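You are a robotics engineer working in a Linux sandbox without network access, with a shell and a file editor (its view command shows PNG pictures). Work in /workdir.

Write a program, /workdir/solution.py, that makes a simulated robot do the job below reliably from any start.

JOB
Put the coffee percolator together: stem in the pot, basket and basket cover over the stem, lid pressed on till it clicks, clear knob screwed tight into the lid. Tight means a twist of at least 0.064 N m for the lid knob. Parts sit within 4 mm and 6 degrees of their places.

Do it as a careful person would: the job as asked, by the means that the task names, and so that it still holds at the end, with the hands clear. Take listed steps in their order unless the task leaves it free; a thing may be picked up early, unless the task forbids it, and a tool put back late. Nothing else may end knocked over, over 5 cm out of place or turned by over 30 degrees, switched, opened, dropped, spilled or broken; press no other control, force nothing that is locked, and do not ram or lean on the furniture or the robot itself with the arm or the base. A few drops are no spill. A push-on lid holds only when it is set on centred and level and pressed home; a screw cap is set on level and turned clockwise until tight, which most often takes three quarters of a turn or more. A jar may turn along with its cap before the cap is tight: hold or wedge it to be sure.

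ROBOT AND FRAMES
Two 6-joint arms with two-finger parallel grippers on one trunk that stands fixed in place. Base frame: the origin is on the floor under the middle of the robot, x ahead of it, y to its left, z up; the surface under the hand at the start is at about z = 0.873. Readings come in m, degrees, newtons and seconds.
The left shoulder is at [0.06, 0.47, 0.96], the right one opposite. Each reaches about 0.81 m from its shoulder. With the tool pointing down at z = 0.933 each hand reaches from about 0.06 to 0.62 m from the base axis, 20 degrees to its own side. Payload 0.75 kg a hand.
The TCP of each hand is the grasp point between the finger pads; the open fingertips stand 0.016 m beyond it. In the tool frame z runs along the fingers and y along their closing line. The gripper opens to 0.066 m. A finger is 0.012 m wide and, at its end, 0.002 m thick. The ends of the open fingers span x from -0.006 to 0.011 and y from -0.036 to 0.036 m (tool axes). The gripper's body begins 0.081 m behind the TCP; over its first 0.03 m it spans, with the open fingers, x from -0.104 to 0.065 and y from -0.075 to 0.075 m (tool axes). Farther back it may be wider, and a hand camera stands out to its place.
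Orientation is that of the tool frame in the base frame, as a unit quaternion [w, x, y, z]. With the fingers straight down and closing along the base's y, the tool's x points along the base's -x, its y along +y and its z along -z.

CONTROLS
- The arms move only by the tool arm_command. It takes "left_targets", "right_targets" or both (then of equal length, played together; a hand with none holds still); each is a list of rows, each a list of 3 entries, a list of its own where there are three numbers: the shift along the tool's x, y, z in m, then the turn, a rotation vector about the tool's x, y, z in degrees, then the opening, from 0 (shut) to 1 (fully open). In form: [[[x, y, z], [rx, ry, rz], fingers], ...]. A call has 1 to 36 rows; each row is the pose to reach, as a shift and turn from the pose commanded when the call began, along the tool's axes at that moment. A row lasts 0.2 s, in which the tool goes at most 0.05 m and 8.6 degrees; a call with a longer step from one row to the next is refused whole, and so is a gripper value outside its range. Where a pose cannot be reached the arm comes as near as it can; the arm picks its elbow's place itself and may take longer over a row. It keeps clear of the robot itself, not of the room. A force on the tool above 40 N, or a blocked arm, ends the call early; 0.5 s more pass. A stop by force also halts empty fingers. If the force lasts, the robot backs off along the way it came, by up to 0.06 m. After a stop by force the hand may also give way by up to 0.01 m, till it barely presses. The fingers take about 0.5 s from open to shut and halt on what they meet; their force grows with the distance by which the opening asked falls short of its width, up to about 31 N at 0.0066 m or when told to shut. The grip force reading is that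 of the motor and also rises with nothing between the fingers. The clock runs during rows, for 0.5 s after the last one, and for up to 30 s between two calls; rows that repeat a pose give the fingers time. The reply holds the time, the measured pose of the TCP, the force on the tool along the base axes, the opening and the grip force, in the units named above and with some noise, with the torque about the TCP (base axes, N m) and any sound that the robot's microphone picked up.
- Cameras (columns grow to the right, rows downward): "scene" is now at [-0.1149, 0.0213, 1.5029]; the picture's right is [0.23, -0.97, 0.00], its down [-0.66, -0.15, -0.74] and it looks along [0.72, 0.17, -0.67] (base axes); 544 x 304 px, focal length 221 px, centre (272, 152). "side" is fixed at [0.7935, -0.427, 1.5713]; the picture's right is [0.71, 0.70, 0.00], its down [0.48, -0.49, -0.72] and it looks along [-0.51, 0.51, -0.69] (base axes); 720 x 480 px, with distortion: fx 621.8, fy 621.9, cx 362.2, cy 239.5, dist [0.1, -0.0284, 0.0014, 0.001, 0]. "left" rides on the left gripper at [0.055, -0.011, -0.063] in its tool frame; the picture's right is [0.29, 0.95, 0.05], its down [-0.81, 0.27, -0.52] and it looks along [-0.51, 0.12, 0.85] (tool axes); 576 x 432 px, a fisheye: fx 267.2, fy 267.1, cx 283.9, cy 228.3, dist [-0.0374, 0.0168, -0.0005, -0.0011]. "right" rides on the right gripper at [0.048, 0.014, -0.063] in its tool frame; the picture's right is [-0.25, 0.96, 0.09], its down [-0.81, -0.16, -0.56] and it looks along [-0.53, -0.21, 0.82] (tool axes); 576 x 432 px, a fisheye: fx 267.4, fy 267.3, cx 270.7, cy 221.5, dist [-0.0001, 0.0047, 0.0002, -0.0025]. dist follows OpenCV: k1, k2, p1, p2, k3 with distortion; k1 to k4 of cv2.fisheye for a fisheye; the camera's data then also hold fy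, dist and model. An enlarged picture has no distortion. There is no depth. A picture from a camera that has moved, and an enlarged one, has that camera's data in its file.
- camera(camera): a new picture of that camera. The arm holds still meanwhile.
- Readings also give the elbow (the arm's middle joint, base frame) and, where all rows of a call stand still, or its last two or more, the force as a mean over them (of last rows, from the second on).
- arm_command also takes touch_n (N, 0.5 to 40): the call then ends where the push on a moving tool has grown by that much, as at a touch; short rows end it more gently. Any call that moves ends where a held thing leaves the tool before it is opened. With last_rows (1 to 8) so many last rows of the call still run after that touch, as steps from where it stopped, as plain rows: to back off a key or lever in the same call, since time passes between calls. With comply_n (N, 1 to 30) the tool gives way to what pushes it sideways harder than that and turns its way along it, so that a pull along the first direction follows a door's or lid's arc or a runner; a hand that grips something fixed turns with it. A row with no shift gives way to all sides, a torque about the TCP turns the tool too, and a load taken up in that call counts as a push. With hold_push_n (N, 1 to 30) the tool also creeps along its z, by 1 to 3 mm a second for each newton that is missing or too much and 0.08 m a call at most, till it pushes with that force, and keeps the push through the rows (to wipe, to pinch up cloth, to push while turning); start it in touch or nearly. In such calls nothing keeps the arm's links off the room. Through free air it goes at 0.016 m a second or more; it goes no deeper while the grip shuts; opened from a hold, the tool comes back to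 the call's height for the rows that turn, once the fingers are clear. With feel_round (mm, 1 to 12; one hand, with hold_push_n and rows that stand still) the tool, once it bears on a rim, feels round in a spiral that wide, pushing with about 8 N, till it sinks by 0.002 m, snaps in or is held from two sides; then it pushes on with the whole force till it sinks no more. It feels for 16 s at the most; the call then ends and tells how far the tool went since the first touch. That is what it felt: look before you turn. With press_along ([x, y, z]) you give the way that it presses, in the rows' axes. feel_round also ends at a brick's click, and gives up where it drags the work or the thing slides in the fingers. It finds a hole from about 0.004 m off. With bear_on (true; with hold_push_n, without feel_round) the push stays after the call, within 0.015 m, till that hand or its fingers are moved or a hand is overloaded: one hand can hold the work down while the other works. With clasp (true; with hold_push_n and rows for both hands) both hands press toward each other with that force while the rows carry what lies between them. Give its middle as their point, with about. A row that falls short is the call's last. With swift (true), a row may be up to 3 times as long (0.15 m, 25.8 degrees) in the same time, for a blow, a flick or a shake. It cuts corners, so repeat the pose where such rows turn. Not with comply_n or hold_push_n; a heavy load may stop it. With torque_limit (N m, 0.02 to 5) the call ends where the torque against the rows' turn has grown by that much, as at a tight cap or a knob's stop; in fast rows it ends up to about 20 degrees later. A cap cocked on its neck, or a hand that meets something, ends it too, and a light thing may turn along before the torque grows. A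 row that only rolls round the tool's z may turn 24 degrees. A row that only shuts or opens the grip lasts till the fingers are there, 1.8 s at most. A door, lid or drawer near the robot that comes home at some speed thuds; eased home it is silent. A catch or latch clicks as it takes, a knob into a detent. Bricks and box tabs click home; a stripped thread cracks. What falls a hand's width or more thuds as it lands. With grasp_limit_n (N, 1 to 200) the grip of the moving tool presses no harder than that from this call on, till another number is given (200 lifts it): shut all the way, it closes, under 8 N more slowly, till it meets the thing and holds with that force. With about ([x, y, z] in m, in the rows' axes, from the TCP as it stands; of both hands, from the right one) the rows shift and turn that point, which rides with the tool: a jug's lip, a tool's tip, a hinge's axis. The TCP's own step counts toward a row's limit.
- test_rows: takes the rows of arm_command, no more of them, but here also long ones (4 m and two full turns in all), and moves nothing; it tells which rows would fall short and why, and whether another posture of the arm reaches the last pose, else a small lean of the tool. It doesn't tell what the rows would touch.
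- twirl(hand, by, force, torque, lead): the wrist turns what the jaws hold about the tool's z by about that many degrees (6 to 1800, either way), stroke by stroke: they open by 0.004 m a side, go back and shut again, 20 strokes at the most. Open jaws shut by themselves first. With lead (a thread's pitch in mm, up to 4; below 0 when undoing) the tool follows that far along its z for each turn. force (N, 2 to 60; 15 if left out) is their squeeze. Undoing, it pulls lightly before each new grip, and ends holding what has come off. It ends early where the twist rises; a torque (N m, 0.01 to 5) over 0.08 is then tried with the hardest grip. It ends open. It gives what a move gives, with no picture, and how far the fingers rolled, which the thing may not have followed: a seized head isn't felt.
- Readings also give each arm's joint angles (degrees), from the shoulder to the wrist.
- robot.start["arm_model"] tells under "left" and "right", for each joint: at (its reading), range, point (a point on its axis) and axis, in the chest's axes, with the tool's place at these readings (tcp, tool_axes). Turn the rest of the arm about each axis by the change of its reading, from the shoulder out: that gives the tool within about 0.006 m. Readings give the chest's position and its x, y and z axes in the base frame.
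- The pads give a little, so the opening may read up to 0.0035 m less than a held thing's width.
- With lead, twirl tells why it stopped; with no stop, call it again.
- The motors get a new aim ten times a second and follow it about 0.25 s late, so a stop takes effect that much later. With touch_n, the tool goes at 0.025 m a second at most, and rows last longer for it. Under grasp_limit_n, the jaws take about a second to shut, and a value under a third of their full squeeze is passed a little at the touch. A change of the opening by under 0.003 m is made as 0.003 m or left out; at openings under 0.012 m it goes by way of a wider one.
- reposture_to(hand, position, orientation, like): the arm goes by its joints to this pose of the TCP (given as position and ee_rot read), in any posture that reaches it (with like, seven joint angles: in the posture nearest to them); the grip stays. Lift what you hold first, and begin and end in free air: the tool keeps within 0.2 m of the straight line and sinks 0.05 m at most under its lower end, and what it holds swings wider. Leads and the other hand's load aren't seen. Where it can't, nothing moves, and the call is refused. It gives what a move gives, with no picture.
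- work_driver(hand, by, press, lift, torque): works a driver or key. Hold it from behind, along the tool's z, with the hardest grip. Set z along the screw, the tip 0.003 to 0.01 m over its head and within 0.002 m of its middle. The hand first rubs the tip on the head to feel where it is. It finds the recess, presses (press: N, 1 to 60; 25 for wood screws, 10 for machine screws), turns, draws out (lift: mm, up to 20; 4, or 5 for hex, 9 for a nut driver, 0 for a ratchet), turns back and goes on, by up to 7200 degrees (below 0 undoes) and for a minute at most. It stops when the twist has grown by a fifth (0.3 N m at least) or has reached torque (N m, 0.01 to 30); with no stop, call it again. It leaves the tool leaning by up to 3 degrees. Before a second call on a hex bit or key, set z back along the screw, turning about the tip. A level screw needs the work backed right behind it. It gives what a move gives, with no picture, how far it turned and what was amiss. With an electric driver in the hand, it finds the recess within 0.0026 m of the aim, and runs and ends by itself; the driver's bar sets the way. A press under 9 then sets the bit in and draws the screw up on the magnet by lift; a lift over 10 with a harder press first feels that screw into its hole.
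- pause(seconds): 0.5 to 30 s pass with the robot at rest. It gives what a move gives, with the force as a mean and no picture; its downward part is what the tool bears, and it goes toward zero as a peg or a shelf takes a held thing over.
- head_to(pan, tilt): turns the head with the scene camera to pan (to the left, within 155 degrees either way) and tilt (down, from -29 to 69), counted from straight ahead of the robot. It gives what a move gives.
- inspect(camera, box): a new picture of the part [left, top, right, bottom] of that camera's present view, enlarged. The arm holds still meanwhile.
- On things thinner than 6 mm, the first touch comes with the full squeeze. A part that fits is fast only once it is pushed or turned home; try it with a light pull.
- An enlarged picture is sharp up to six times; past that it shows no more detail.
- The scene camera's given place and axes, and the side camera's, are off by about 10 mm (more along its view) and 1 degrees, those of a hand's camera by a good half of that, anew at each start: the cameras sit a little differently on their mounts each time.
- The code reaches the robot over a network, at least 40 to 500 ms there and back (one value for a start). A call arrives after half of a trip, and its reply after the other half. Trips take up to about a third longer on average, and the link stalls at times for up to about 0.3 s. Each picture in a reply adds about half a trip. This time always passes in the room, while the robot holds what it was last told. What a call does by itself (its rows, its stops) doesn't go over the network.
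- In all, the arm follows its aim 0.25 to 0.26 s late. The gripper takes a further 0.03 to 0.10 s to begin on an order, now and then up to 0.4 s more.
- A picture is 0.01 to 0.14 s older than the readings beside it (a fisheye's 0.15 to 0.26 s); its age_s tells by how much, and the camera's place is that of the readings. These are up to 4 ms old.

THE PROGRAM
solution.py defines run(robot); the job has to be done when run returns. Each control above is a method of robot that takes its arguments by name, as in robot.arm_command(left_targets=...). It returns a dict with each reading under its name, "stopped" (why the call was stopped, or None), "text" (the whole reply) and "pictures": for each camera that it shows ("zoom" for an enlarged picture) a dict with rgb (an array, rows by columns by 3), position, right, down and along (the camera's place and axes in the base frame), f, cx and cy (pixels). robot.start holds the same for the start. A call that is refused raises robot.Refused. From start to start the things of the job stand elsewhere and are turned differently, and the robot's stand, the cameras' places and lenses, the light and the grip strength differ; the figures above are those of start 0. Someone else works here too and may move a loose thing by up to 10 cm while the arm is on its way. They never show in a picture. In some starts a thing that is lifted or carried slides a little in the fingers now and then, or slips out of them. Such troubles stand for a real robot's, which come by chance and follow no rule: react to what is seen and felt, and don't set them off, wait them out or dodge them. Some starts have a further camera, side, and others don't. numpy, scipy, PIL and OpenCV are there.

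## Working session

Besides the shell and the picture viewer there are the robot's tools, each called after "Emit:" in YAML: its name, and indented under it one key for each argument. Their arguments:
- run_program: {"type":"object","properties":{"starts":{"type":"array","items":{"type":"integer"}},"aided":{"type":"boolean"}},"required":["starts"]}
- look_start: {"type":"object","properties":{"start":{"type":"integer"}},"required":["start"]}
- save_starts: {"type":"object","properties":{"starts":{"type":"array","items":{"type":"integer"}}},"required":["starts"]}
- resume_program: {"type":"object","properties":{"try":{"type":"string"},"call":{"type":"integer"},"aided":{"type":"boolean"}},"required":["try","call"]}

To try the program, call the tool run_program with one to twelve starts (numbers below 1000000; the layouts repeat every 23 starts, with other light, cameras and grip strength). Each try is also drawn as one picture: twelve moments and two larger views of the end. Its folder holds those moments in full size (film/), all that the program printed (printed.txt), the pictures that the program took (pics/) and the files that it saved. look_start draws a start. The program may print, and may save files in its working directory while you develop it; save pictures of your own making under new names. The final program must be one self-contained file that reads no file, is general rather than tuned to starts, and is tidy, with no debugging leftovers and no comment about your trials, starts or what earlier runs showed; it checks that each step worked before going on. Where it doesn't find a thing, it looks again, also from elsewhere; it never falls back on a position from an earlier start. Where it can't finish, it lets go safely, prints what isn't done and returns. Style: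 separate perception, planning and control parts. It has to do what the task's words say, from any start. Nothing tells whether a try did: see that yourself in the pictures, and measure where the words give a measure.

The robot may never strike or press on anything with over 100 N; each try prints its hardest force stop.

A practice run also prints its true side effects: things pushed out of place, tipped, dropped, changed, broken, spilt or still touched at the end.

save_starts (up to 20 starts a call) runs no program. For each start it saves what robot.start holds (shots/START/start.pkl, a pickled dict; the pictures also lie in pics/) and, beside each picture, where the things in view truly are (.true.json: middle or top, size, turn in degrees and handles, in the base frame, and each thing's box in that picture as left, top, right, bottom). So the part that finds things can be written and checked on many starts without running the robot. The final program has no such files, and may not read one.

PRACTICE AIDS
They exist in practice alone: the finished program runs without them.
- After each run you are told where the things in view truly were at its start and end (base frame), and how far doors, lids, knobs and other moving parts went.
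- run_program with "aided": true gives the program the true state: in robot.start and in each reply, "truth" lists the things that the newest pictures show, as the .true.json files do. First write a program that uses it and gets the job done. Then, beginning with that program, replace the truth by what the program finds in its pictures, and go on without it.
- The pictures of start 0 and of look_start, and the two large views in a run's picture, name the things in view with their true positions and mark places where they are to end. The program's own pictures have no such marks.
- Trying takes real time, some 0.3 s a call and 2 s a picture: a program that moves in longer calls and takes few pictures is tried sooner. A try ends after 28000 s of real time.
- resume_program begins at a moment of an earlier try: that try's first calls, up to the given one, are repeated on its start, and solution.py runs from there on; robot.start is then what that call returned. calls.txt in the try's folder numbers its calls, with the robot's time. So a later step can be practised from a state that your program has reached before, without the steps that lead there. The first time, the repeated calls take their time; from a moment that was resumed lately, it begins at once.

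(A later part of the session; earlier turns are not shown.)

```bash
cd /workdir; cat src/d_calibration.py src/f_eyes.py; sed -n '1,/^def without_specks/p' src/e_search.py
```

```text
# ---------------------------------------------------------------------------
# Perception: calibrating arms and cameras on the parts that stand on the counter
# ---------------------------------------------------------------------------

class Calibration:
    """Joint offsets, camera mount errors, the parts' scale and the counter's height."""

    OFFSETS = {"left": slice(0, 6), "right": slice(6, 12)}
    MOUNTS = {"left": slice(12, 18), "right": slice(18, 24), "scene": slice(24, 30)}
    SCALE, COUNTER, SIZE = 30, 31, 32
    SPREAD = np.r_[np.tile([0.8, 0.5, 0.5, 2.0, 1.5, 2.5], 2) * DEG,
                   np.tile([5 * MM, 5 * MM, 9 * MM, 0.4 * DEG, 0.4 * DEG, 0.4 * DEG], 2),
                   8 * MM, 8 * MM, 18 * MM, 0.8 * DEG, 0.8 * DEG, 0.8 * DEG, 0.04, 15 * MM]
    FLOOR = np.diag(np.r_[[0.3 * MM] * 3, [0.3 * DEG] * 2] ** 2)

    def __init__(self, chains, counter):
        self.chains = chains
        self.prior = np.r_[np.zeros(self.SCALE), 1.0, counter]
        self.state = self.prior.copy()
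        self.covariance = np.diag(self.SPREAD ** 2)
        self.sightings, self.mount_fits, self.anchors, self.marks = [], [], [], {}

    @property
    def scale(self):
        return self.state[self.SCALE]

    @property
    def counter(self):
        return self.state[self.COUNTER]

    def offsets(self, side):
        return self.state[self.OFFSETS[side]]

    def mount(self, camera):
        return Pose().nudged(self.state[self.MOUNTS[camera]])

    def tool(self, side, q):
        return self.chains[side].forward(q + self.offsets(side))

    def eye(self, camera, q, bracket):
        """True pose of a camera whose read pose is bracket (in the tool frame for a hand's)."""
        carrier = self.tool(camera, q) if camera in self.chains else Pose()
        return carrier @ bracket @ self.mount(camera)

    def sensitivity(self, camera, q, eye, point):
        """How the place and tilt of a thing seen at that point change with the state."""
        J = np.zeros((6, len(self.state)))
        if camera in self.chains:
            J[:, self.OFFSETS[camera]] = self.chains[camera].jacobian(q + self.offsets(camera), point)
        J[:, self.MOUNTS[camera]] = np.block([[eye.R, np.cross(eye.R.T, point - eye.p).T],
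                                              [np.zeros((3, 3)), eye.R]])
        J[:3, self.SCALE] = (point - eye.p) / self.scale
        return J[:5]

    def doubt(self, camera, q, eye, point):
        """Standard deviation of where that camera would see the point."""
        J = self.sensitivity(camera, q, eye, point)[:3, :self.SIZE]
        return np.sqrt(np.linalg.eigvalsh(J @ self.covariance @ J.T)[-1])

    def add_fingers(self, shot, fingers):
        """Takes in a fit of the fingers, made in the tool frame."""
        error = Pose().step_to(shot.bracket.inverse() @ fingers.pose.inverse() @ fingers.eye)
        R = fingers.eye.R
        J = np.block([[R, np.cross(R.T, fingers.pose.p - fingers.eye.p).T], [np.zeros((3, 3)), R]])
        floor = np.diag(np.r_[[0.3 * MM] * 3, [0.3 * DEG] * 3] ** 2)
        weight = np.linalg.inv(np.linalg.inv(fingers.weight + np.eye(6)) + floor)
        self.mount_fits.append((shot.camera, error, J.T @ weight @ J))
        self.solve()

    def add_mark(self, name, place, known=False):
        """Makes a part's place one of the unknowns; a known place ties a new camera to the earlier ones."""
        self.marks[name] = len(self.state)
        self.state = np.r_[self.state, place[:2]]
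        if known:
            self.anchors.append((slice(self.marks[name], len(self.state)), place[:2]))

    def add_standing(self, name, shot, sighting):
        """Takes in a sighting of a marked part that stands upright on the counter."""
        seen = sighting.eye.inverse() @ sighting.pose
        seen.p /= sighting.shape.scale
        spread = np.linalg.inv(sighting.weight[:5, :5] + np.eye(5)) + self.FLOOR
        self.sightings.append((shot.camera, shot.q, shot.bracket, seen, np.linalg.inv(spread),
                               self.marks[name]))
        self.solve()

    def solve(self):
        for softness in (3000.0, 100.0, 15.0, 15.0):
            H = np.diag(np.r_[self.SPREAD ** -2, np.ones(len(self.state) - self.SIZE)])
            g = np.zeros(len(self.state))
            g[:self.SIZE] = (self.prior - self.state[:self.SIZE]) / self.SPREAD ** 2
            for camera, error, weight in self.mount_fits:
                part = self.MOUNTS[camera]
                H[part, part] += weight
                g[part] += weight @ (error - self.state[part])
            for part, place in self.anchors:
                error = self.state[part] - place
                trust = 1 / ((1.5 * MM) ** 2 + error @ error / softness)
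                H[part, part] += trust * np.eye(2)
                g[part] -= trust * error
            for camera, q, bracket, seen, weight, mark in self.sightings:
                eye = self.eye(camera, q, bracket)
                pose = eye @ Pose(seen.p * self.scale, seen.R)
                place = [mark, mark + 1, self.COUNTER]
                error = np.r_[pose.p - self.state[place], np.cross(UP, pose.axis)[:2]]
                J = self.sensitivity(camera, q, eye, pose.p)
                J[[0, 1, 2], place] = -1
                trust = weight / (1 + error @ weight @ error / softness)
                H += J.T @ trust @ J
                g -= J.T @ trust @ error
            covariance = np.linalg.inv(H)
            self.state = self.state + covariance @ g
        self.covariance = covariance[:self.SIZE, :self.SIZE]
# ---------------------------------------------------------------------------
# Perception: taking pictures
# ---------------------------------------------------------------------------

class Shot(View):
    """A view together with the readings at which it was taken."""

    def __init__(self, picture, camera, q, bracket, calibration):
        super().__init__(picture, calibration.eye(camera, q, bracket))
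        self.camera, self.q, self.bracket = camera, q, bracket


def joined(first, second, axis):
    """Two adjoining pictures as one, the second brought to the brightness of the first."""
    ours, theirs = np.take(first, [-2, -1], axis).mean(axis), np.take(second, [0, 1], axis).mean(axis)
    bright = theirs.mean(axis=1) >= 0.9 * np.median(theirs.mean(axis=1))
    gain = np.median((ours[bright] + 1) / (theirs[bright] + 1), axis=0)
    return np.concatenate([first, (second * gain).clip(0, 255).astype(np.uint8)], axis)


def reduced(picture, factor):
    """The picture with fewer pixels, on which faint edges stand out from the grain."""
    rgb = cv2.resize(picture["rgb"], None, fx=factor, fy=factor, interpolation=cv2.INTER_AREA)
    return dict(picture, rgb=rgb, **{key: picture[key] * factor for key in ("f", "cx", "cy")})


class Camera:
    """The scene camera, or that of an arm."""

    def __init__(self, robot, name, calibration, arm=None):
        self.robot, self.name, self.calibration, self.arm = robot, name, calibration, arm
        self.adopt(robot.start["pictures"].get(name) or self.picture())

    def picture(self):
        return self.robot.camera(camera=self.name)["pictures"][self.name]

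    def adopt(self, picture):
        self.lens, self.bracket = picture, self.bracket_of(picture)
        self.size = np.array(picture["rgb"].shape[1::-1])

    def bracket_of(self, picture):
        carrier = self.arm.chain.forward(self.q) if self.arm else Pose()
        return carrier.inverse() @ camera_pose(picture)

    @property
    def q(self):
        return self.arm.q if self.arm else None

    @property
    def mount(self):
        return self.bracket @ self.calibration.mount(self.name)

    @property
    def pose(self):
        return self.calibration.eye(self.name, self.q, self.bracket)

    def doubt(self, point):
        return self.calibration.doubt(self.name, self.q, self.pose, point)

    def pixels(self, local):
        """Where points in the camera's frame lie in its plain picture."""
        lens, local = self.lens, np.atleast_2d(local)
        if lens.get("model") == "fisheye":
            angle = np.arctan2(norm(local[:, :2]), local[:, 2])
            bent = angle * np.polyval([*lens["dist"][3::-1], 1], angle ** 2)
            flat = unit(local[:, :2]) * bent[:, None]
        else:
            flat = local[:, :2] / np.maximum(local[:, 2:], 0.01)
        return flat * [lens["f"], lens.get("fy", lens["f"])] + [lens["cx"], lens["cy"]]

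    def zoom(self, box):
        return self.robot.inspect(camera=self.name, box=[int(round(b)) for b in box])["pictures"]["zoom"]

    def shot(self, picture):
        return Shot(picture, self.name, self.q, self.bracket_of(picture), self.calibration)

    def overview(self):
        """The middle of the view, put together from four enlarged pictures."""
        middle, size = self.size // 2 + [10, 8], self.size // 4
        tiles = [self.zoom(np.r_[corner, corner + size]) for corner in middle + lattice([-1, 0], [-1, 0]) * size]
        rows = [joined(left["rgb"], right["rgb"], 1) for left, right in (tiles[:2], tiles[2:])]
        return self.shot(dict(tiles[0], rgb=joined(*rows, 0)))

    def wide(self):
        """The widest picture that is of use."""
        return self.shot(self.zoom(np.tile(self.size // 2, 2) + [-180, -196, 180, 164]))

    def look(self, bodies, margin):
        """An enlarged picture of the places of some bodies, with a margin (in m) round them."""
        local = self.pose.to_local(np.vstack([body.extent() for body in bodies]))
        pixels, pad = self.pixels(local), margin * self.lens["f"] / norm(local)[:, None]
        limit = np.minimum(self.size / 2, 185 if self.arm else np.inf)
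        first, last = self.size / 2 - limit, self.size / 2 + limit
        low = np.clip((pixels - pad).min(axis=0), first, last - 40)
        high = np.clip((pixels + pad).max(axis=0), low + 40, last)
        picture = self.zoom(np.r_[low, high])
        if bodies[0].shape.clear:
            picture = reduced(picture, np.clip(local[:, 2].mean() / picture["f"] / (0.25 * MM), 0.1, 1))
        return self.shot(picture)

    def calibrate_mount(self):
        """Finds how a hand's camera sits on its bracket, from where it sees the fingers."""
        shot = self.shot(self.zoom(self.size[[0, 1, 0, 1]] * [0.2, 0.23, 0.78, 0.97]))
        shot.pose = shot.bracket @ self.calibration.mount(self.name)
        fingers = locate(shot, Body(Fingers(self.arm.gap), Pose()), [], 16 * MM, 0.5 * DEG, 20 * MM)
        if fingers.score > 0.45:
            self.calibration.add_fingers(shot, fingers)
# ---------------------------------------------------------------------------
# Perception: searching the counter for the parts and for free room
# ---------------------------------------------------------------------------

def scan(view, shape, rest, middle, reach, screens):
    """Scores and poses of the likeliest places for a shape that rests so, within reach of middle."""
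    cell = np.clip(0.1 * norm(view.pose.p - middle), 0.03, 0.08)
    ticks = np.arange(-np.ceil(reach / cell), np.ceil(reach / cell) + 1) * cell
    places, scores = [], []
    for centre in lattice(ticks, ticks, [0]) + middle:
        if norm(centre - middle) > reach + cell / 2 or not view.holds(view.project(centre), -20):
            continue
        points, tangents = Body(shape, rest.shifted(centre)).outline(view.pose.p)
        stride = len(points) // 90 + 1
        points, tangents = points[::stride], tangents[::stride]
        density = view.pixels_per_metre(centre)
        spread = max(1.2, max(0.05 * shape.radius, 1 * MM) * density)
        side = np.linspace(-cell / 2, cell / 2, int(cell * density / (1.3 * spread)) + 1, endpoint=False)
        shifts = lattice(side, side, [0])
        slants = view.slant_of(view.trace(points, tangents)[1])
        scores.append(view.agreement(view.project(points + shifts[:, None]), slants, spread).mean(axis=1))
        places.append(centre + shifts)
    if not places:
        return []
    places, scores = np.vstack(places), np.hstack(scores)
    scores[hidden(places + rest.to_world(UP * shape.height / 2), view.pose.p, screens)] = -np.inf
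    return [(scores[i], rest.shifted(places[i])) for i in best_apart(places, scores, 0.015, 12)]


def faintness(view, body, screens):
    """Near 1 where the counter has much the same colour at the body's place as round it, as with a clear thing."""
    eye, ticks = view.pose, np.linspace(-1.4, 1.4, 15) * body.shape.radius
    points = body.middle + lattice(ticks, ticks, [0]) @ eye.R.T
    points = points[~hidden(points + unit(points - eye.p) * 0.05, eye.p, screens)]
    if len(points) < 60:
        return 0.0
    colours = np.log(sample(view.image, view.project(points)[None])[0] + 10)
    contrast = np.percentile(abs(colours - np.median(colours, axis=0)).mean(axis=1), 70)
    return np.exp(-(contrast / 0.21) ** 4)


def likeness(view, sighting, screens):
    """How much a sighting looks like the real part: above 1 it is to be believed."""
    points, tangents, shown = view.open_outline(sighting, screens)
    if shown < 0.35:
        return 0.0
    pixels, normals = view.trace(points, tangents)
    spread = max(1.0, 0.5 * MM * view.pixels_per_metre(sighting.pose.p))
    evidence = (view.agreement(pixels, view.slant_of(normals), spread).mean() + sighting.score)
    evidence *= min(1.0, 0.7 + shown / 2)
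    return evidence * faintness(view, sighting, screens) / 0.8 if sighting.shape.clear else evidence / 1.15


def find(view, shape, rests, middle, reach, screens, depth):
    """The best believable sighting of a shape in one of these resting poses, or None."""
    guesses = [(score, Body(shape, pose)) for rest in rests
               for score, pose in scan(view, shape, rest, middle, reach, screens)]
    guesses.sort(key=lambda guess: -guess[0] * (faintness(view, guess[1], screens) if shape.clear else 1))
    sightings = [locate(view, body, screens, 5 * MM, depth=depth) for _, body in guesses[:3 + len(rests) // 4]]
    best = max(sightings, key=lambda sighting: likeness(view, sighting, screens), default=None)
    return best if best and likeness(view, best, screens) > 1 else None


def find_handle(view, pot, screens, before):
    """The bearing of the pot's handle; where the view leaves it open, the one nearest to that before."""
    bearings, lengths = np.arange(-180, 180, 2) * DEG, []
    for angle in bearings:
        line = handle_line(pot, angle)
        tangents = np.tile(unit(np.gradient(line, axis=0)), (2, 1))
        points = np.tile(line, (2, 1))
        sides = np.repeat([-HANDLE_RADIUS, HANDLE_RADIUS], len(line))[:, None]
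        points += sides * unit(np.cross(tangents, points - view.pose.p))
        pixels, normals = view.trace(points, tangents)
        shown = view.holds(pixels) & ~hidden(points, view.pose.p, [pot, *screens])
        fit = view.agreement(pixels, view.slant_of(normals), 1.5 * MM * view.pixels_per_metre(line[0]))
        lengths.append((fit - 0.35) @ shown * norm(line[1] - line[0]))
    return bearings[np.argmax(lengths + 3 * MM * np.cos(bearings - before))]


def disc(radius):
    return cv2.getStructuringElement(cv2.MORPH_ELLIPSE, (2 * radius + 1, 2 * radius + 1))


def without_specks(mask, least):
```

```bash
cd /workdir; cat src/g_kinematics.py src/h_paths.py; awk 'length>115{print FILENAME": "FNR": "length}' src/*.py
```

```text
# ---------------------------------------------------------------------------
# Planning: the arm's kinematics
# ---------------------------------------------------------------------------

JOINTS = [0, 1, 3, 4, 5, 6]
# The upper arm leans back no farther, so that the elbow stays out of the unseen room beside the robot.
BACKWARD_LEAN = 33 * DEG


class Chain:
    """Waist, shoulder, elbow and a spherical wrist, sized from the arm model."""

    def __init__(self, start, side):
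        model = start["arm_model"][side]
        points = np.array(model["point"]) + start["chest position"]
        upper = points[3] - points[1]
        self.shoulder = points[1]
        self.mirror = np.sign(model["axis"][0][2])
        self.upper = norm(upper)
        self.fore = norm(points[5] - points[3])
        self.hand = norm(np.array(model["tcp"]) - model["point"][5])
        self.crank = angle_between(upper, UP) * np.sign(upper[0]) - model["at"][1] * DEG
        self.limits = np.array(model["range"])[JOINTS].T * DEG
        self.limits[0, 1] = -BACKWARD_LEAN - self.crank

    def skeleton(self, q):
        """Elbow, wrist and tool pose at the joint angles q."""
        out = heading(self.mirror * q[0])
        lean, slope = q[1] + self.crank, q[1] + q[2]
        elbow = self.shoulder + self.upper * (out * np.sin(lean) + UP * np.cos(lean))
        wrist = elbow + self.fore * (out * np.sin(slope) + UP * np.cos(slope))
        waist, swivel, roll = self.mirror * np.take(q, [0, 3, 5])
        R = leaning(waist, slope) @ leaning(swivel, q[4]) @ turn(UP * roll)
        return elbow, wrist, Pose(wrist + self.hand * R[:, 2], R)

    def forward(self, q):
        return self.skeleton(q)[2]

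    def slack(self, tool):
        """How much farther the arm could stretch at this tool pose."""
        return self.upper + self.fore - norm(tool.p - self.hand * tool.axis - self.shoulder)

    def inverse(self, tool):
        """Joint angles for a tool pose, elbow up; None where it is out of reach."""
        span = tool.p - self.hand * tool.axis - self.shoulder
        cosine = (span @ span - self.upper ** 2 - self.fore ** 2) / (2 * self.upper * self.fore)
        if abs(cosine) > 0.99:
            return None
        bend = np.arccos(cosine)
        lean = (np.arctan2(norm(span[:2]), span[2])
                - np.arctan2(self.fore * np.sin(bend), self.upper + self.fore * cosine))
        W = leaning(bearing(span), lean + bend).T @ tool.R
        q = np.array([self.mirror * bearing(span), lean - self.crank, bend + self.crank,
                      self.mirror * np.arctan2(W[1, 2], W[0, 2]), np.arccos(min(W[2, 2], 1.0)),
                      self.mirror * np.arctan2(W[2, 1], -W[2, 0])])
        within = np.all(q > self.limits[0] + 2 * DEG) and np.all(q < self.limits[1] - 2 * DEG)
        return q if within else None

    def raised(self, tool, height):
        """The pose lifted toward that height, as far as the arm reaches."""
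        while tool.p[2] < height - 0.005 and self.inverse(tool.shifted(UP * 0.015)) is not None:
            tool = tool.shifted(UP * 0.01)
        return tool

    def hinges(self, q):
        """A point on each joint's axis, and that axis."""
        elbow, wrist, tool = self.skeleton(q)
        across, fore = heading(self.mirror * q[0] + np.pi / 2), unit(wrist - elbow)
        axes = [self.mirror * UP, across, across, self.mirror * fore,
                turn(self.mirror * q[3] * fore) @ across, self.mirror * tool.axis]
        return np.array([self.shoulder] * 2 + [elbow] + [wrist] * 3), np.array(axes)

    def jacobian(self, q, point):
        """Shift of a point that rides on the tool, and the tool's turn, for each joint's turn."""
        origins, axes = self.hinges(q)
        return np.c_[np.cross(axes, point - origins), axes].T

    def gravity(self, q):
        """Rough torque of the arm's own weight on each joint."""
        origins, axes = self.hinges(q)
        links = [(2, 7.8, origins[1:3].mean(0)), (3, 7.4, origins[2:4].mean(0)),
                 (6, 7.4, self.forward(q).to_world([-0.01, 0, -0.12]))]
        return sum((np.arange(6) < borne_by) * (np.cross(middle - origins, -weight * UP) * axes).sum(1)
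                   for borne_by, weight, middle in links)
# ---------------------------------------------------------------------------
# Planning: clearance and paths
# ---------------------------------------------------------------------------

PAD_MIDDLE, FINGERTIP, FULL_GAP = 2.4 * MM, 17.5 * MM, 66 * MM
DOWNWARD = np.diag([-1.0, 1.0, -1.0])


def attitude(yaw, pitch):
    """Tool axes with level jaws; the fingers lean toward yaw by pitch, the camera behind them."""
    return leaning(yaw, -pitch) @ DOWNWARD


def yaw_of(tool):
    return bearing(tool.R[:, 1]) - np.pi / 2


def hand_balls(gap):
    """Balls (x, y, z, radius) that stand for the gripper, in the tool frame."""
    outline = np.array([(-70, -28, 22, 36), (-53, -28, 20, 30), (-36, -22, 18, 25), (17.5, -3, 7.5, 2)])
    levels = [[np.interp(z, outline[:, 0], column) for column in outline.T]
              for z in np.r_[np.arange(17.5, -43, -5), -52, -61, -70]]
    fingers = [(x, side * (y + gap / 2 / MM), z, 1) for z, back, front, thick in levels
               for x in (back, front) for y in (0, thick) for side in (-1, 1)]
    rail = [(x, y, -100, 22) for x in (-15, 15) for y in (-57, -30, 0, 30, 57)]
    housing = [(x, 0, z, 31) for x in (-50, -80) for z in (-108, -130)]
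    camera = [(55, y, -76, 20) for y in (-15, 15)]
    wrist = [(0, 0, z, 45) for z in (-135, -170, -200)]
    return np.array(fingers + rail + housing + camera + wrist) * MM


def body_balls(body):
    return np.c_[body.extent(), np.full(len(body.extent()), 1 * MM)]


# Each part as upright tubes (inner radius, outer radius, top), in mm.
TUBES = {"pot": [(47, 51, 135)], "stem": [(0, 39.5, 12), (0, 8.7, 64), (0, 3.9, 143)],
         "basket": [(37, 38.6, 44.4), (0, 6.8, 44.4)], "cover": [(0, 41.7, 7), (0, 7.8, 19.5)],
         "lid": [(0, 50, 13), (0, 38, 19), (0, 18.2, 33)], "knob": [(0, 15, 28.4)]}


def tubes_of(world, name):
    """Tubes (x, y, inner radius, outer radius, top) that hold a part where it is."""
    body = world.body(name)
    foot = body.pose.p
    if world.lies(name):
        points = np.vstack([body.extent(), np.linspace(foot, body.at(body.shape.height), 9)])
        return [(x, y, 0, 8 * MM, z) for x, y, z in points]
    tubes = [(*foot[:2], inner, outer, foot[2] + top) for inner, outer, top in world.length(np.array(TUBES[name]))]
    if name == "pot":
        for out, radius, top in world.length(np.array([(-58, 12, 134), (62, 10, 128), (74, 11, 128), (86, 12, 126)])):
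            tubes.append((*(foot + heading(world.handle) * out)[:2], 0, radius, foot[2] + top))
    return tubes


class Room:
    """What a hand must keep off: the counter, upright tubes, and balls."""

    def __init__(self, counter, tubes, balls=()):
        self.counter = counter
        self.tubes = np.reshape(tubes, (-1, 5))
        self.balls = np.reshape(balls, (-1, 4))

    def clearance(self, balls):
        """The least gap to any of these balls; gaps over 0.05 m are not told apart."""
        points, radii = balls[:, None, :3], balls[:, 3:]
        low, high = (balls[:, :3] - radii).min(axis=0) - 0.05, (balls[:, :3] + radii).max(axis=0) + 0.05
        places, outer = self.tubes[:, :2], self.tubes[:, 3:4]
        tubes = self.tubes[(self.tubes[:, 4] > low[2])
                           & np.all((places + outer > low[:2]) & (places - outer < high[:2]), axis=1)]
        out = np.hypot(points[..., 0] - tubes[:, 0], points[..., 1] - tubes[:, 1])
        beside = np.maximum(out - tubes[:, 3], np.where(tubes[:, 2] > 0, tubes[:, 2] - out, -1))
        above = points[..., 2] - tubes[:, 4]
        to_tubes = np.hypot(beside.clip(0), above.clip(0)) + np.maximum(beside, above).clip(None, 0)
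        to_balls = norm(points - self.balls[:, :3]) - self.balls[:, 3]
        to_counter = np.where(radii > 5 * MM, points[..., 2] - self.counter, 1.0)
        return min((np.hstack([to_tubes, to_balls, to_counter]) - radii).min(), 0.05)


def arm_balls(chain, q, hand):
    """Balls of a whole arm in the base frame, given those of its hand."""
    elbow, wrist, tool = chain.skeleton(q)
    forearm = np.c_[np.linspace(wrist, elbow, 6)[1:], np.full(5, 0.04)]
    return np.vstack([np.c_[tool.to_world(hand[:, :3]), hand[:, 3]], forearm])


def sweep(start, goal, long_way):
    """Poses from start to goal that turn about the vertical, so that a held part stays upright."""
    swivel = wrap(yaw_of(goal) - yaw_of(start))
    swivel -= long_way * 2 * np.pi * (1 if swivel > 0 else -1)
    lean = turn_vector(turn(-UP * swivel) @ goal.R @ start.R.T)
    shift = goal.p - start.p
    count = int(max(norm(shift) / 0.018, np.hypot(swivel, norm(lean)) / (6 * DEG))) + 1
    return [Pose(start.p + shift * f, turn(UP * swivel * f) @ turn(lean * f) @ start.R)
            for f in np.arange(1, count + 1) / count]


class Pilot:
    """Finds clear ways for one arm with a given hand and load."""

    def __init__(self, chain, room, gap, load=None):
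        self.chain, self.room, self.load = chain, room, load
        self.hand = np.vstack([hand_balls(gap)] + ([body_balls(load)] if load else []))

    def clearance(self, tool):
        q = self.chain.inverse(tool)
        return -1.0 if q is None else self.room.clearance(arm_balls(self.chain, q, self.hand))

    def passable(self, start, poses, margin):
        last = self.chain.inverse(start)
        for tool in poses:
            q = self.chain.inverse(tool)
            if q is None or (last is not None and abs(q - last).max() > 35 * DEG):
                return False
            if self.room.clearance(arm_balls(self.chain, q, self.hand)) < margin(tool):
                return False
            last = q
        return True

    def drawn_in(self, tool, height):
        """The pose at that height, nearer to the shoulder by as much as lets the hand turn there."""
        out = (tool.p - self.chain.shoulder) * [1, 1, 0]
        rise = height - self.chain.hand * tool.axis[2] - self.chain.shoulder[2]
        stretch = np.sqrt(max((self.chain.upper + self.chain.fore - 0.03) ** 2 - rise ** 2, 0))
        reach = max(stretch - self.chain.hand * norm(tool.axis[:2]), 0.3)
        return Pose(np.r_[(self.chain.shoulder + unit(out) * min(norm(out), reach))[:2], height], tool.R)

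    def legs(self, start, goal, upright):
        yield sweep(start, goal, long_way=False)
        a, b = self.chain.inverse(start), self.chain.inverse(goal)
        if a is None or b is None:
            return
        if abs(b - a)[5] > 120 * DEG:
            yield sweep(start, goal, long_way=True)
        if not upright:
            count = int((abs(b - a) * [3, 3, 2, 1, 1, 1]).max() / (6 * DEG)) + 2
            yield [self.chain.forward(q) for q in np.linspace(a, b, count)[1:]]

    def detours(self, start, goal):
        """Stops for ways up, over and down, ever higher, and last for the straight way."""
        level = max(start.p[2], goal.p[2])
        for height in level + np.array([0, 0.03, 0.06, 0.1, 0.14, 0.18, 0.22]):
            ends = self.chain.raised(start, height), self.chain.raised(goal, height)
            near = [self.drawn_in(end, height) for end in ends]
            for middle in ([], near[:1], near[1:], near):
                yield [ends[0], *middle, ends[1]]
        yield []

    def route(self, start, goal):
        """Tool poses from start to goal, or None. Only near its ends may the way be narrow."""
        ends = [(end, self.clearance(end) - 2 * MM) for end in (start, goal)]
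        for upright, wanted in itertools.product((True, False) if self.load else (False,), (0.025, 0.012)):
            def margin(tool):
                return min([wanted] + [max(room, -0.02) + 0.3 * norm((tool.p - end.p)[:2])
                                       for end, room in ends])

            for stops in self.detours(start, goal):
                poses = []
                for a, b in zip([start] + stops, stops + [goal]):
                    leg = next((way for way in self.legs(a, b, upright) if self.passable(a, way, margin)), None)
                    if leg is None:
                        break
                    poses += leg
                else:
                    return poses
        return None
src/h_paths.py: 51: 118
src/i_plans.py: 117: 117
src/i_plans.py: 151: 116
src/i_plans.py: 299: 116
src/n_job.py: 40: 118
```

```bash
cd /workdir; ls runs/046_start147/film | tr '\n' ' '; grep -E "TAKE|TROUBLE|find lid" runs/046_start147/log.txt | cut -c1-110; sed -n 8,40p runs/046_start143/log.txt | grep -E "FACE|pot" | cut -c1-120
```

```text
00_0s.png 01_24s.png 02_50s.png 03_84s.png 04_129s.png 05_166s.png 06_201s.png 07_262s.png 08_325s.png 09_406s.png 10_481s.png 11_571s.png [8 7s]   v0 find lid scene rests 1 lk 1.31 [489.6 179.5 825.8] 1.00
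[38 98s] TAKE left pot
[54 140s] TAKE left stem
[90 205s] TAKE left basket
[113 253s] TAKE left cover
[141 306s] TAKE left lid
[155 341s] TAKE left pot
[170 372s] TAKE left lid
[172 381s] TROUBLE the lid is not where it was expected
[177 391s]   v46 find lid left rests 1 lk 1.30 [354.8 268.8 859.7] 1.00
[177 391s] TAKE left lid
[199 435s] TAKE left knob
[12 18s] FACE left [430.4 289.2 930.9] stem
[15 23s] FACE left [413.  190.9 874.4] cover
[19 29s] FACE left [519.7 214.5 888.4] basket
[24 40s] FACE left [533.5  52.9 931.3] pot
[26 45s]   v9 pot sc 0.84 sh 1.00 lk 1.37 r21 d [-0.2  0.6 -0.6] tilt [ 0.1 -0.2]
[26 45s] FACE left [ 461.3 -122.7  882.2] lid
[28 53s] FACE left [435.6 291.8 935.4] stem
[37 72s] FACE left [732.4 -50.6 881.4] knob
[41 80s] FACE right [ 461.8 -124.   882.8] lid
[44 87s]   v15 pot sc 0.30 sh 0.48 lk 0.37 r21 d [ -2.7   5.6 -21.7] tilt [-0.3 -0.5]
[44 87s] FACE right [533.1  52.9 931.9] pot
[47 98s]   v16 pot sc 0.08 sh 0.85 lk 0.10 r18 d [-23.2 -20.4  16.5] tilt [-2.9  0.4]
[47 98s] FACE right [413.5 190.7 876. ] cover
```

View /workdir/runs/046_start147/film.png

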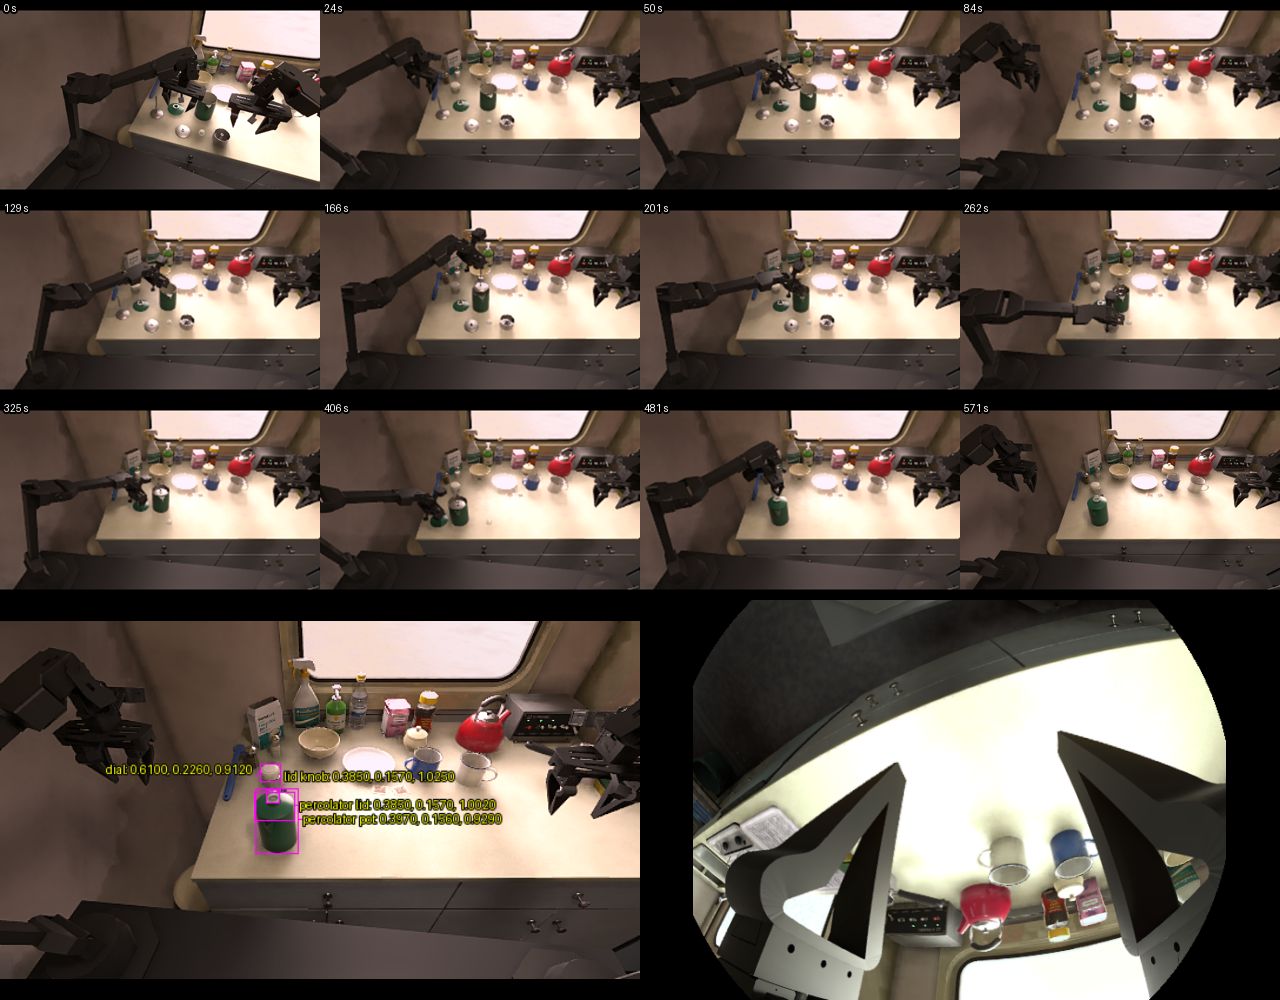

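```bash
cd /workdir && ls && wc -l src/*.py && cat dev/mk.sh && awk 'length>115{print FILENAME":"FNR": "length}' src/*.py
```

```text
__pycache__
dev
log.txt
pics
runs
shots
snap
solution.py
src
start0
view
   103 src/a_geometry.py
   195 src/b_shapes.py
   201 src/c_vision.py
   112 src/d_calibration.py
   163 src/e_search.py
   107 src/f_eyes.py
   140 src/f_world.py
    84 src/g_kinematics.py
   166 src/h_paths.py
   317 src/i_plans.py
   156 src/j_arm.py
   105 src/k_hand.py
   253 src/l_skills.py
   135 src/m_crew.py
   182 src/n_job.py
  2419 total
#!/bin/bash
cd /workdir; : > solution.py
for f in src/*.py "$@"; do [ -s solution.py ] && printf '\n\n' >> solution.py; cat $f >> solution.py; done
python3 -m py_compile solution.py && wc -l solution.py
src/h_paths.py:51: 118
src/i_plans.py:117: 117
src/i_plans.py:151: 116
src/i_plans.py:299: 116
src/n_job.py:40: 118
```

```bash
cd /workdir && cat src/m_crew.py src/n_job.py
```

```text
# ---------------------------------------------------------------------------
# Control: finding the parts with the head and both hands
# ---------------------------------------------------------------------------

class Crew:
    """The head and both hands. The left hand does the work, and the right one helps."""

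    def __init__(self, robot):
        chains = {side: Chain(robot.start, side) for side in ("left", "right")}
        self.robot, self.calibration = robot, Calibration(chains, counter=0.87)
        self.world = World(self.calibration)
        self.hands = [Hand(robot, self.world, Arm(robot, side, self.calibration)) for side in chains]
        self.worker, self.helper = self.hands
        self.head, self.first_view = Camera(robot, "scene", self.calibration), None

    def middle(self):
        """The middle of the counter that the arms reach."""
        return np.array([0.45, 0.05, self.world.counter])

    def ready(self, hand):
        """Has the other hand get out of the way, and this one calibrated."""
        for other in self.hands:
            if other is not hand:
                other.park()
        if not hand.calibrated:
            hand.calibrate(6 if hand is self.worker else 4)
        return hand

    def nearest_hand(self, point):
        far = self.worker.planner.reach(point) > 0.72 > self.helper.planner.reach(point)
        return self.ready(self.helper if far else self.worker)

    def survey(self):
        """Finds the parts and the free room, and calibrates the cameras and the working arm."""
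        if not self.first_view:
            self.look_over()
        self.ready(self.worker)
        for name in ORDER:
            if name not in self.world.poses:
                self.chart()
                self.seek_on_counter(name, fallen=False)
        self.chart()

    def look_over(self):
        """Finds the opaque parts from the head."""
        for hand in self.hands:
            hand.arm.follow([hand.arm.joints_for(hand.rest)], 0.04)
        for pan, tilt in ((5, 45), (15, 42), (-10, 42)):
            self.robot.head_to(pan=pan, tilt=tilt)
            self.head.adopt(self.head.picture())
            view, found = self.head.overview(), {}
            for name in ("pot", "stem", "lid", "basket", "cover"):
                if sighting := find(view, SHAPES[name], [Pose()], self.middle(), 0.45, [*found.values()], 0.08):
                    found[name] = sighting
            if "pot" in found:
                break
        else:
            raise Trouble("the pot cannot be found")
        for name, sighting in found.items():
            self.calibration.add_mark(name, sighting.pose.p)
            self.calibration.add_standing(name, view, sighting)
        self.world.adopt_marks()
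        self.first_view = view
        self.chart()

    def chart(self):
        """Reads the pot's handle and the bare counter off the first view, as it is calibrated by now."""
        world, view = self.world, self.first_view
        view.pose = self.head.pose
        world.handle = find_handle(view, world.body("pot"), world.neighbours("pot"), world.handle)
        world.worktop = Worktop(view, world.counter, list(map(world.body, world.poses)), world.screens())

    def seek(self, name, fallen):
        """Finds a part anew, first where it was last; tells whether it did."""
        return (self.world.in_pot(name) and self.seek_in_pot(name)
                or self.seek_on_counter(name, fallen) or self.seek_in_pot(name))

    def seek_in_pot(self, name):
        """Looks into the pot from two sides. A knob lost over the pot is left to be felt for in the lid."""
        world, hand, earlier = self.world, self.ready(self.worker), []
        while name not in ("pot", "knob") and len(earlier) < 2:
            earlier.append(hand.arm.q)
            if hand.face(world.body("pot").top, "pot", earlier):
                if sighting := hand.examine(name, world.seat(name).p + UP * 0.01, (0, 10, 20, 30), 0.03):
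                    world.put(name, sighting.pose)
                    return True
        return name == "knob" and world.in_pot(name)

    def seek_on_counter(self, name, fallen):
        world = self.world
        for view, screens, middle, reach in self.search_views(name):
            screens = screens + world.neighbours(name)
            if sighting := self.make_out(name, fallen, view, screens, middle, reach):
                world.note(name, sighting)
                if name == "pot":
                    world.handle = find_handle(view, world.body("pot"), screens, world.handle)
                return True
        return False

    def search_views(self, name):
        """Views in which to look for a part: near where it was, from the head, then from above the counter."""
        world = self.world
        if name in world.poses:
            middle = world.body(name).middle
            hand = self.nearest_hand(middle)
            hand.face(middle, name, [hand.arm.q], (0.24, 0.3))
            yield hand.camera.wide(), hand.own_screens(), world.standing(middle).p, 0.15
        for hand in self.hands:
            hand.park()
        yield self.head.overview(), [], self.middle(), 0.45
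        for spot in self.worker.planner.search_spots(name, self.head.pose.p):
            hand = self.nearest_hand(spot)
            if hand.face(spot + UP * 0.015, name, distances=(0.24, 0.3, 0.36)):
                yield hand.camera.wide(), hand.own_screens(), spot, 0.15

    def make_out(self, name, fallen, view, screens, middle, reach):
        """A sighting of a part that is in that view, or None. What is clear or lies down takes a closer look."""
        world = self.world
        landmark, height = world.landmark(name)
        shape = world.shape(landmark)
        hit = find(view, shape, [Pose(UP * height)], middle, reach, screens, 0.02)
        if hit and not shape.clear:
            return hit
        if fallen and name == "stem":
            hit = find(view, shape, world.rests(name, FALLEN[name]), middle, reach, screens, 0.02)
        leads = [Body(shape, resting_pose(hit, world.counter)).middle] if hit else []
        if shape.clear:
            leads += list(world.worktop.oddities(view, screens, middle, reach, shape.radius))
        for lead in leads:
            hand = self.nearest_hand(lead)
            if hand.face(lead, name):
                sighting = hand.examine(name, world.standing(lead).p, [0, *FALLEN[name]], 0.016)
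                if sighting and sighting.merit() > 0.56:
                    return sighting
        return None
# ---------------------------------------------------------------------------
# The job
# ---------------------------------------------------------------------------

# The parts of each stage, and how far from the shoulder the pot should, and may, stand for them.
STAGES = [(("stem", "basket", "cover"), 0.53, 0.6), (("lid", "knob"), 0.45, 0.485)]


class Job(Crew):
    """Has the hands put the parts together, and gets over troubles on the way."""

    def __init__(self, robot):
        super().__init__(robot)
        self.missing, self.fallen, self.moved, self.twists = set(), set(), [], []
        self.surveyed = self.upset = self.tight = False

    def relocate(self, name, pot_spot):
        """Moves a part to where the working hand gets at it, off the pot's way; tells whether it could."""
        if self.moved.count(name) > 4:
            return False
        plans = [(*hand.planner.relocation(name, self.worker.planner, pot_spot), hand) for hand in self.hands]
        cost, spot, hand = min(plans, key=lambda plan: plan[0] + (not plan[2].calibrated))
        if cost < np.inf:
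            grip = self.ready(hand).planner.grip(name, spot)[1]
            if not grip:
                raise Trouble(f"there is no way to move the {name}")
            lay = self.world.lies(name)
            hand.pick(name, grip)
            hand.set_down(spot)
            self.moved.append(name)
            if lay and name == "knob":
                self.missing.add(name)
        return cost < np.inf

    def bring_pot(self, name):
        """One step toward having the pot near enough to fit that part; tells whether it made one."""
        foot = self.world.poses["pot"].p
        names, wanted, limit = next(stage for stage in STAGES if name in stage[0])
        bearable = wanted + 0.02 if name == "stem" and "pot" not in self.moved else limit + 0.01
        spot, mover, blockers = plan_pot_move([hand.planner for hand in self.hands], names, (wanted, limit, bearable))
        if blockers:
            return any(self.relocate(blocker, spot) for blocker in blockers)
        if norm(spot - foot) > 0.01:
            self.ready(self.hands[mover]).draw_pot(spot)
            self.moved.append("pot")
        return norm(spot - foot) > 0.01

    def fetch(self, name):
        """One step toward having that part in the working hand, with the pot near enough."""
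        world, hand = self.world, self.worker
        if not world.in_pot(name) and self.bring_pot(name):
            return
        cost, grip = hand.planner.grip(name)
        awkward = cost > 4 + 6 * self.moved.count(name) or (world.lies(name) and not world.in_pot(name))
        if awkward and self.relocate(name, world.poses["pot"].p):
            return
        if grip:
            self.ready(hand).pick(name, grip)
        elif not any(self.relocate(other, world.poses["pot"].p) for other in world.crowding(name)):
            raise Trouble(f"there is no way to take the {name}")

    def fit(self, name):
        self.worker.set_in(name)
        if name == "lid":
            self.worker.press_home()
        self.worker.let_go(0.06)

    def is_home(self, name):
        """Whether a part in the pot sits right. That is heard of the lid, and felt of the knob as it is turned."""
        world, hand = self.world, self.ready(self.worker)
        if name in ("lid", "knob"):
            if hand.lid_clicked():
                world.put(name, world.seat(name))
            return hand.lid_clicked()
        if norm(hand.arm.tool.p - world.body("pot").top) > 0.12:
            hand.face(world.body("pot").top, "pot")
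        return hand.seated(name)

    def tighten(self):
        """One stroke on the knob. One that jams early, or never takes, is set in afresh."""
        world, hand, twists = self.world, self.ready(self.worker), self.twists
        if not hand.grip_knob():
            del world.poses[world.fitted.pop()]
            self.fallen.add("knob")
            raise Missing("knob")
        tight = hand.turn_knob(twists, 9 if len(twists) < 3 * STROKE else 18)
        if len(twists) < HALF_TURN or (len(twists) >= 4 * STROKE and not tight):
            if not hand.take_off_knob():
                raise Trouble("the knob neither comes tight nor comes off")
            twists.clear()
            self.fallen.add("knob")
            self.put_aside(hand)
        elif tight:
            if not hand.lid_clicked():
                raise Trouble("the lid has come loose")
            self.tight = True

    def put_aside(self, hand):
        spot = hand.planner.resting_place(hand.load, hand.held, self.worker.planner)
        if spot is None:
            raise Trouble(f"there is no place to set the {hand.load} down")
        hand.set_down(spot)

    def recover(self):
        """After a trouble: notes what a hand has lost, and frees the hands, unless only the pot has moved."""
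        world = self.world
        for hand in self.hands:
            name = hand.load
            if name and not hand.feels(name):
                self.missing.add(name)
                self.fallen.add(name)
                world.put(name, world.standing(hand.held_pose().p))
                hand.load = hand.held = None
            if not hand.load:
                hand.back_off()
            elif name == "pot" or norm(hand.held_pose().p - world.seat(name).p) < 5 * MM:
                hand.give_up_load()
            elif not self.missing:
                self.put_aside(hand)
        self.upset = False

    def step(self):
        """Does the next thing that the state of the work calls for."""
        world = self.world
        name = next((name for name in ORDER if name not in world.fitted), None)
        if self.upset:
            self.recover()
        elif not self.surveyed:
            self.survey()
            self.surveyed = True
        elif self.missing or name not in [*world.poses, self.worker.load, None]:
            self.regain("pot" if "pot" in self.missing else min(self.missing, default=name))
        elif not name:
            self.tighten()
        elif self.worker.load:
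            self.fit(name)
        elif world.in_pot(name) and self.is_home(name):
            world.fitted.append(name)
        else:
            self.fetch(name)

    def regain(self, name):
        if not self.seek(name, name in self.fallen):
            self.fallen.add(name)
            raise Trouble(f"the {name} cannot be found")
        self.missing.discard(name)

    def assemble(self):
        """Works till the knob is tight or the same trouble keeps coming; returns the troubles met."""
        troubles = []
        for _ in range(120):
            try:
                self.step()
            except (Trouble, self.robot.Refused) as trouble:
                self.upset = True
                if isinstance(trouble, Missing):
                    self.missing.add(trouble.name)
                troubles.append(str(trouble))
            if self.tight or len(troubles) > 25 or (troubles and troubles.count(troubles[-1]) > 5):
                break
        return troubles

    def leave(self):
        """Sets down whatever is still held, and takes the hands clear."""
        for hand in self.hands:
            for release in (self.put_aside, Hand.give_up_load):
                with contextlib.suppress(Trouble, self.robot.Refused):
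                    if hand.load:
                        release(hand)
            with contextlib.suppress(Trouble, self.robot.Refused):
                if self.first_view:
                    hand.back_off()
                    hand.park()


def run(robot):
    job = Job(robot)
    troubles = job.assemble()
    job.leave()
    if not job.tight:
        undone = [f"the {name} is not fitted" for name in ORDER if name not in job.world.fitted]
        print("Not done:", "; ".join([*undone, "the knob is not screwed tight", *troubles[-1:]]))
```

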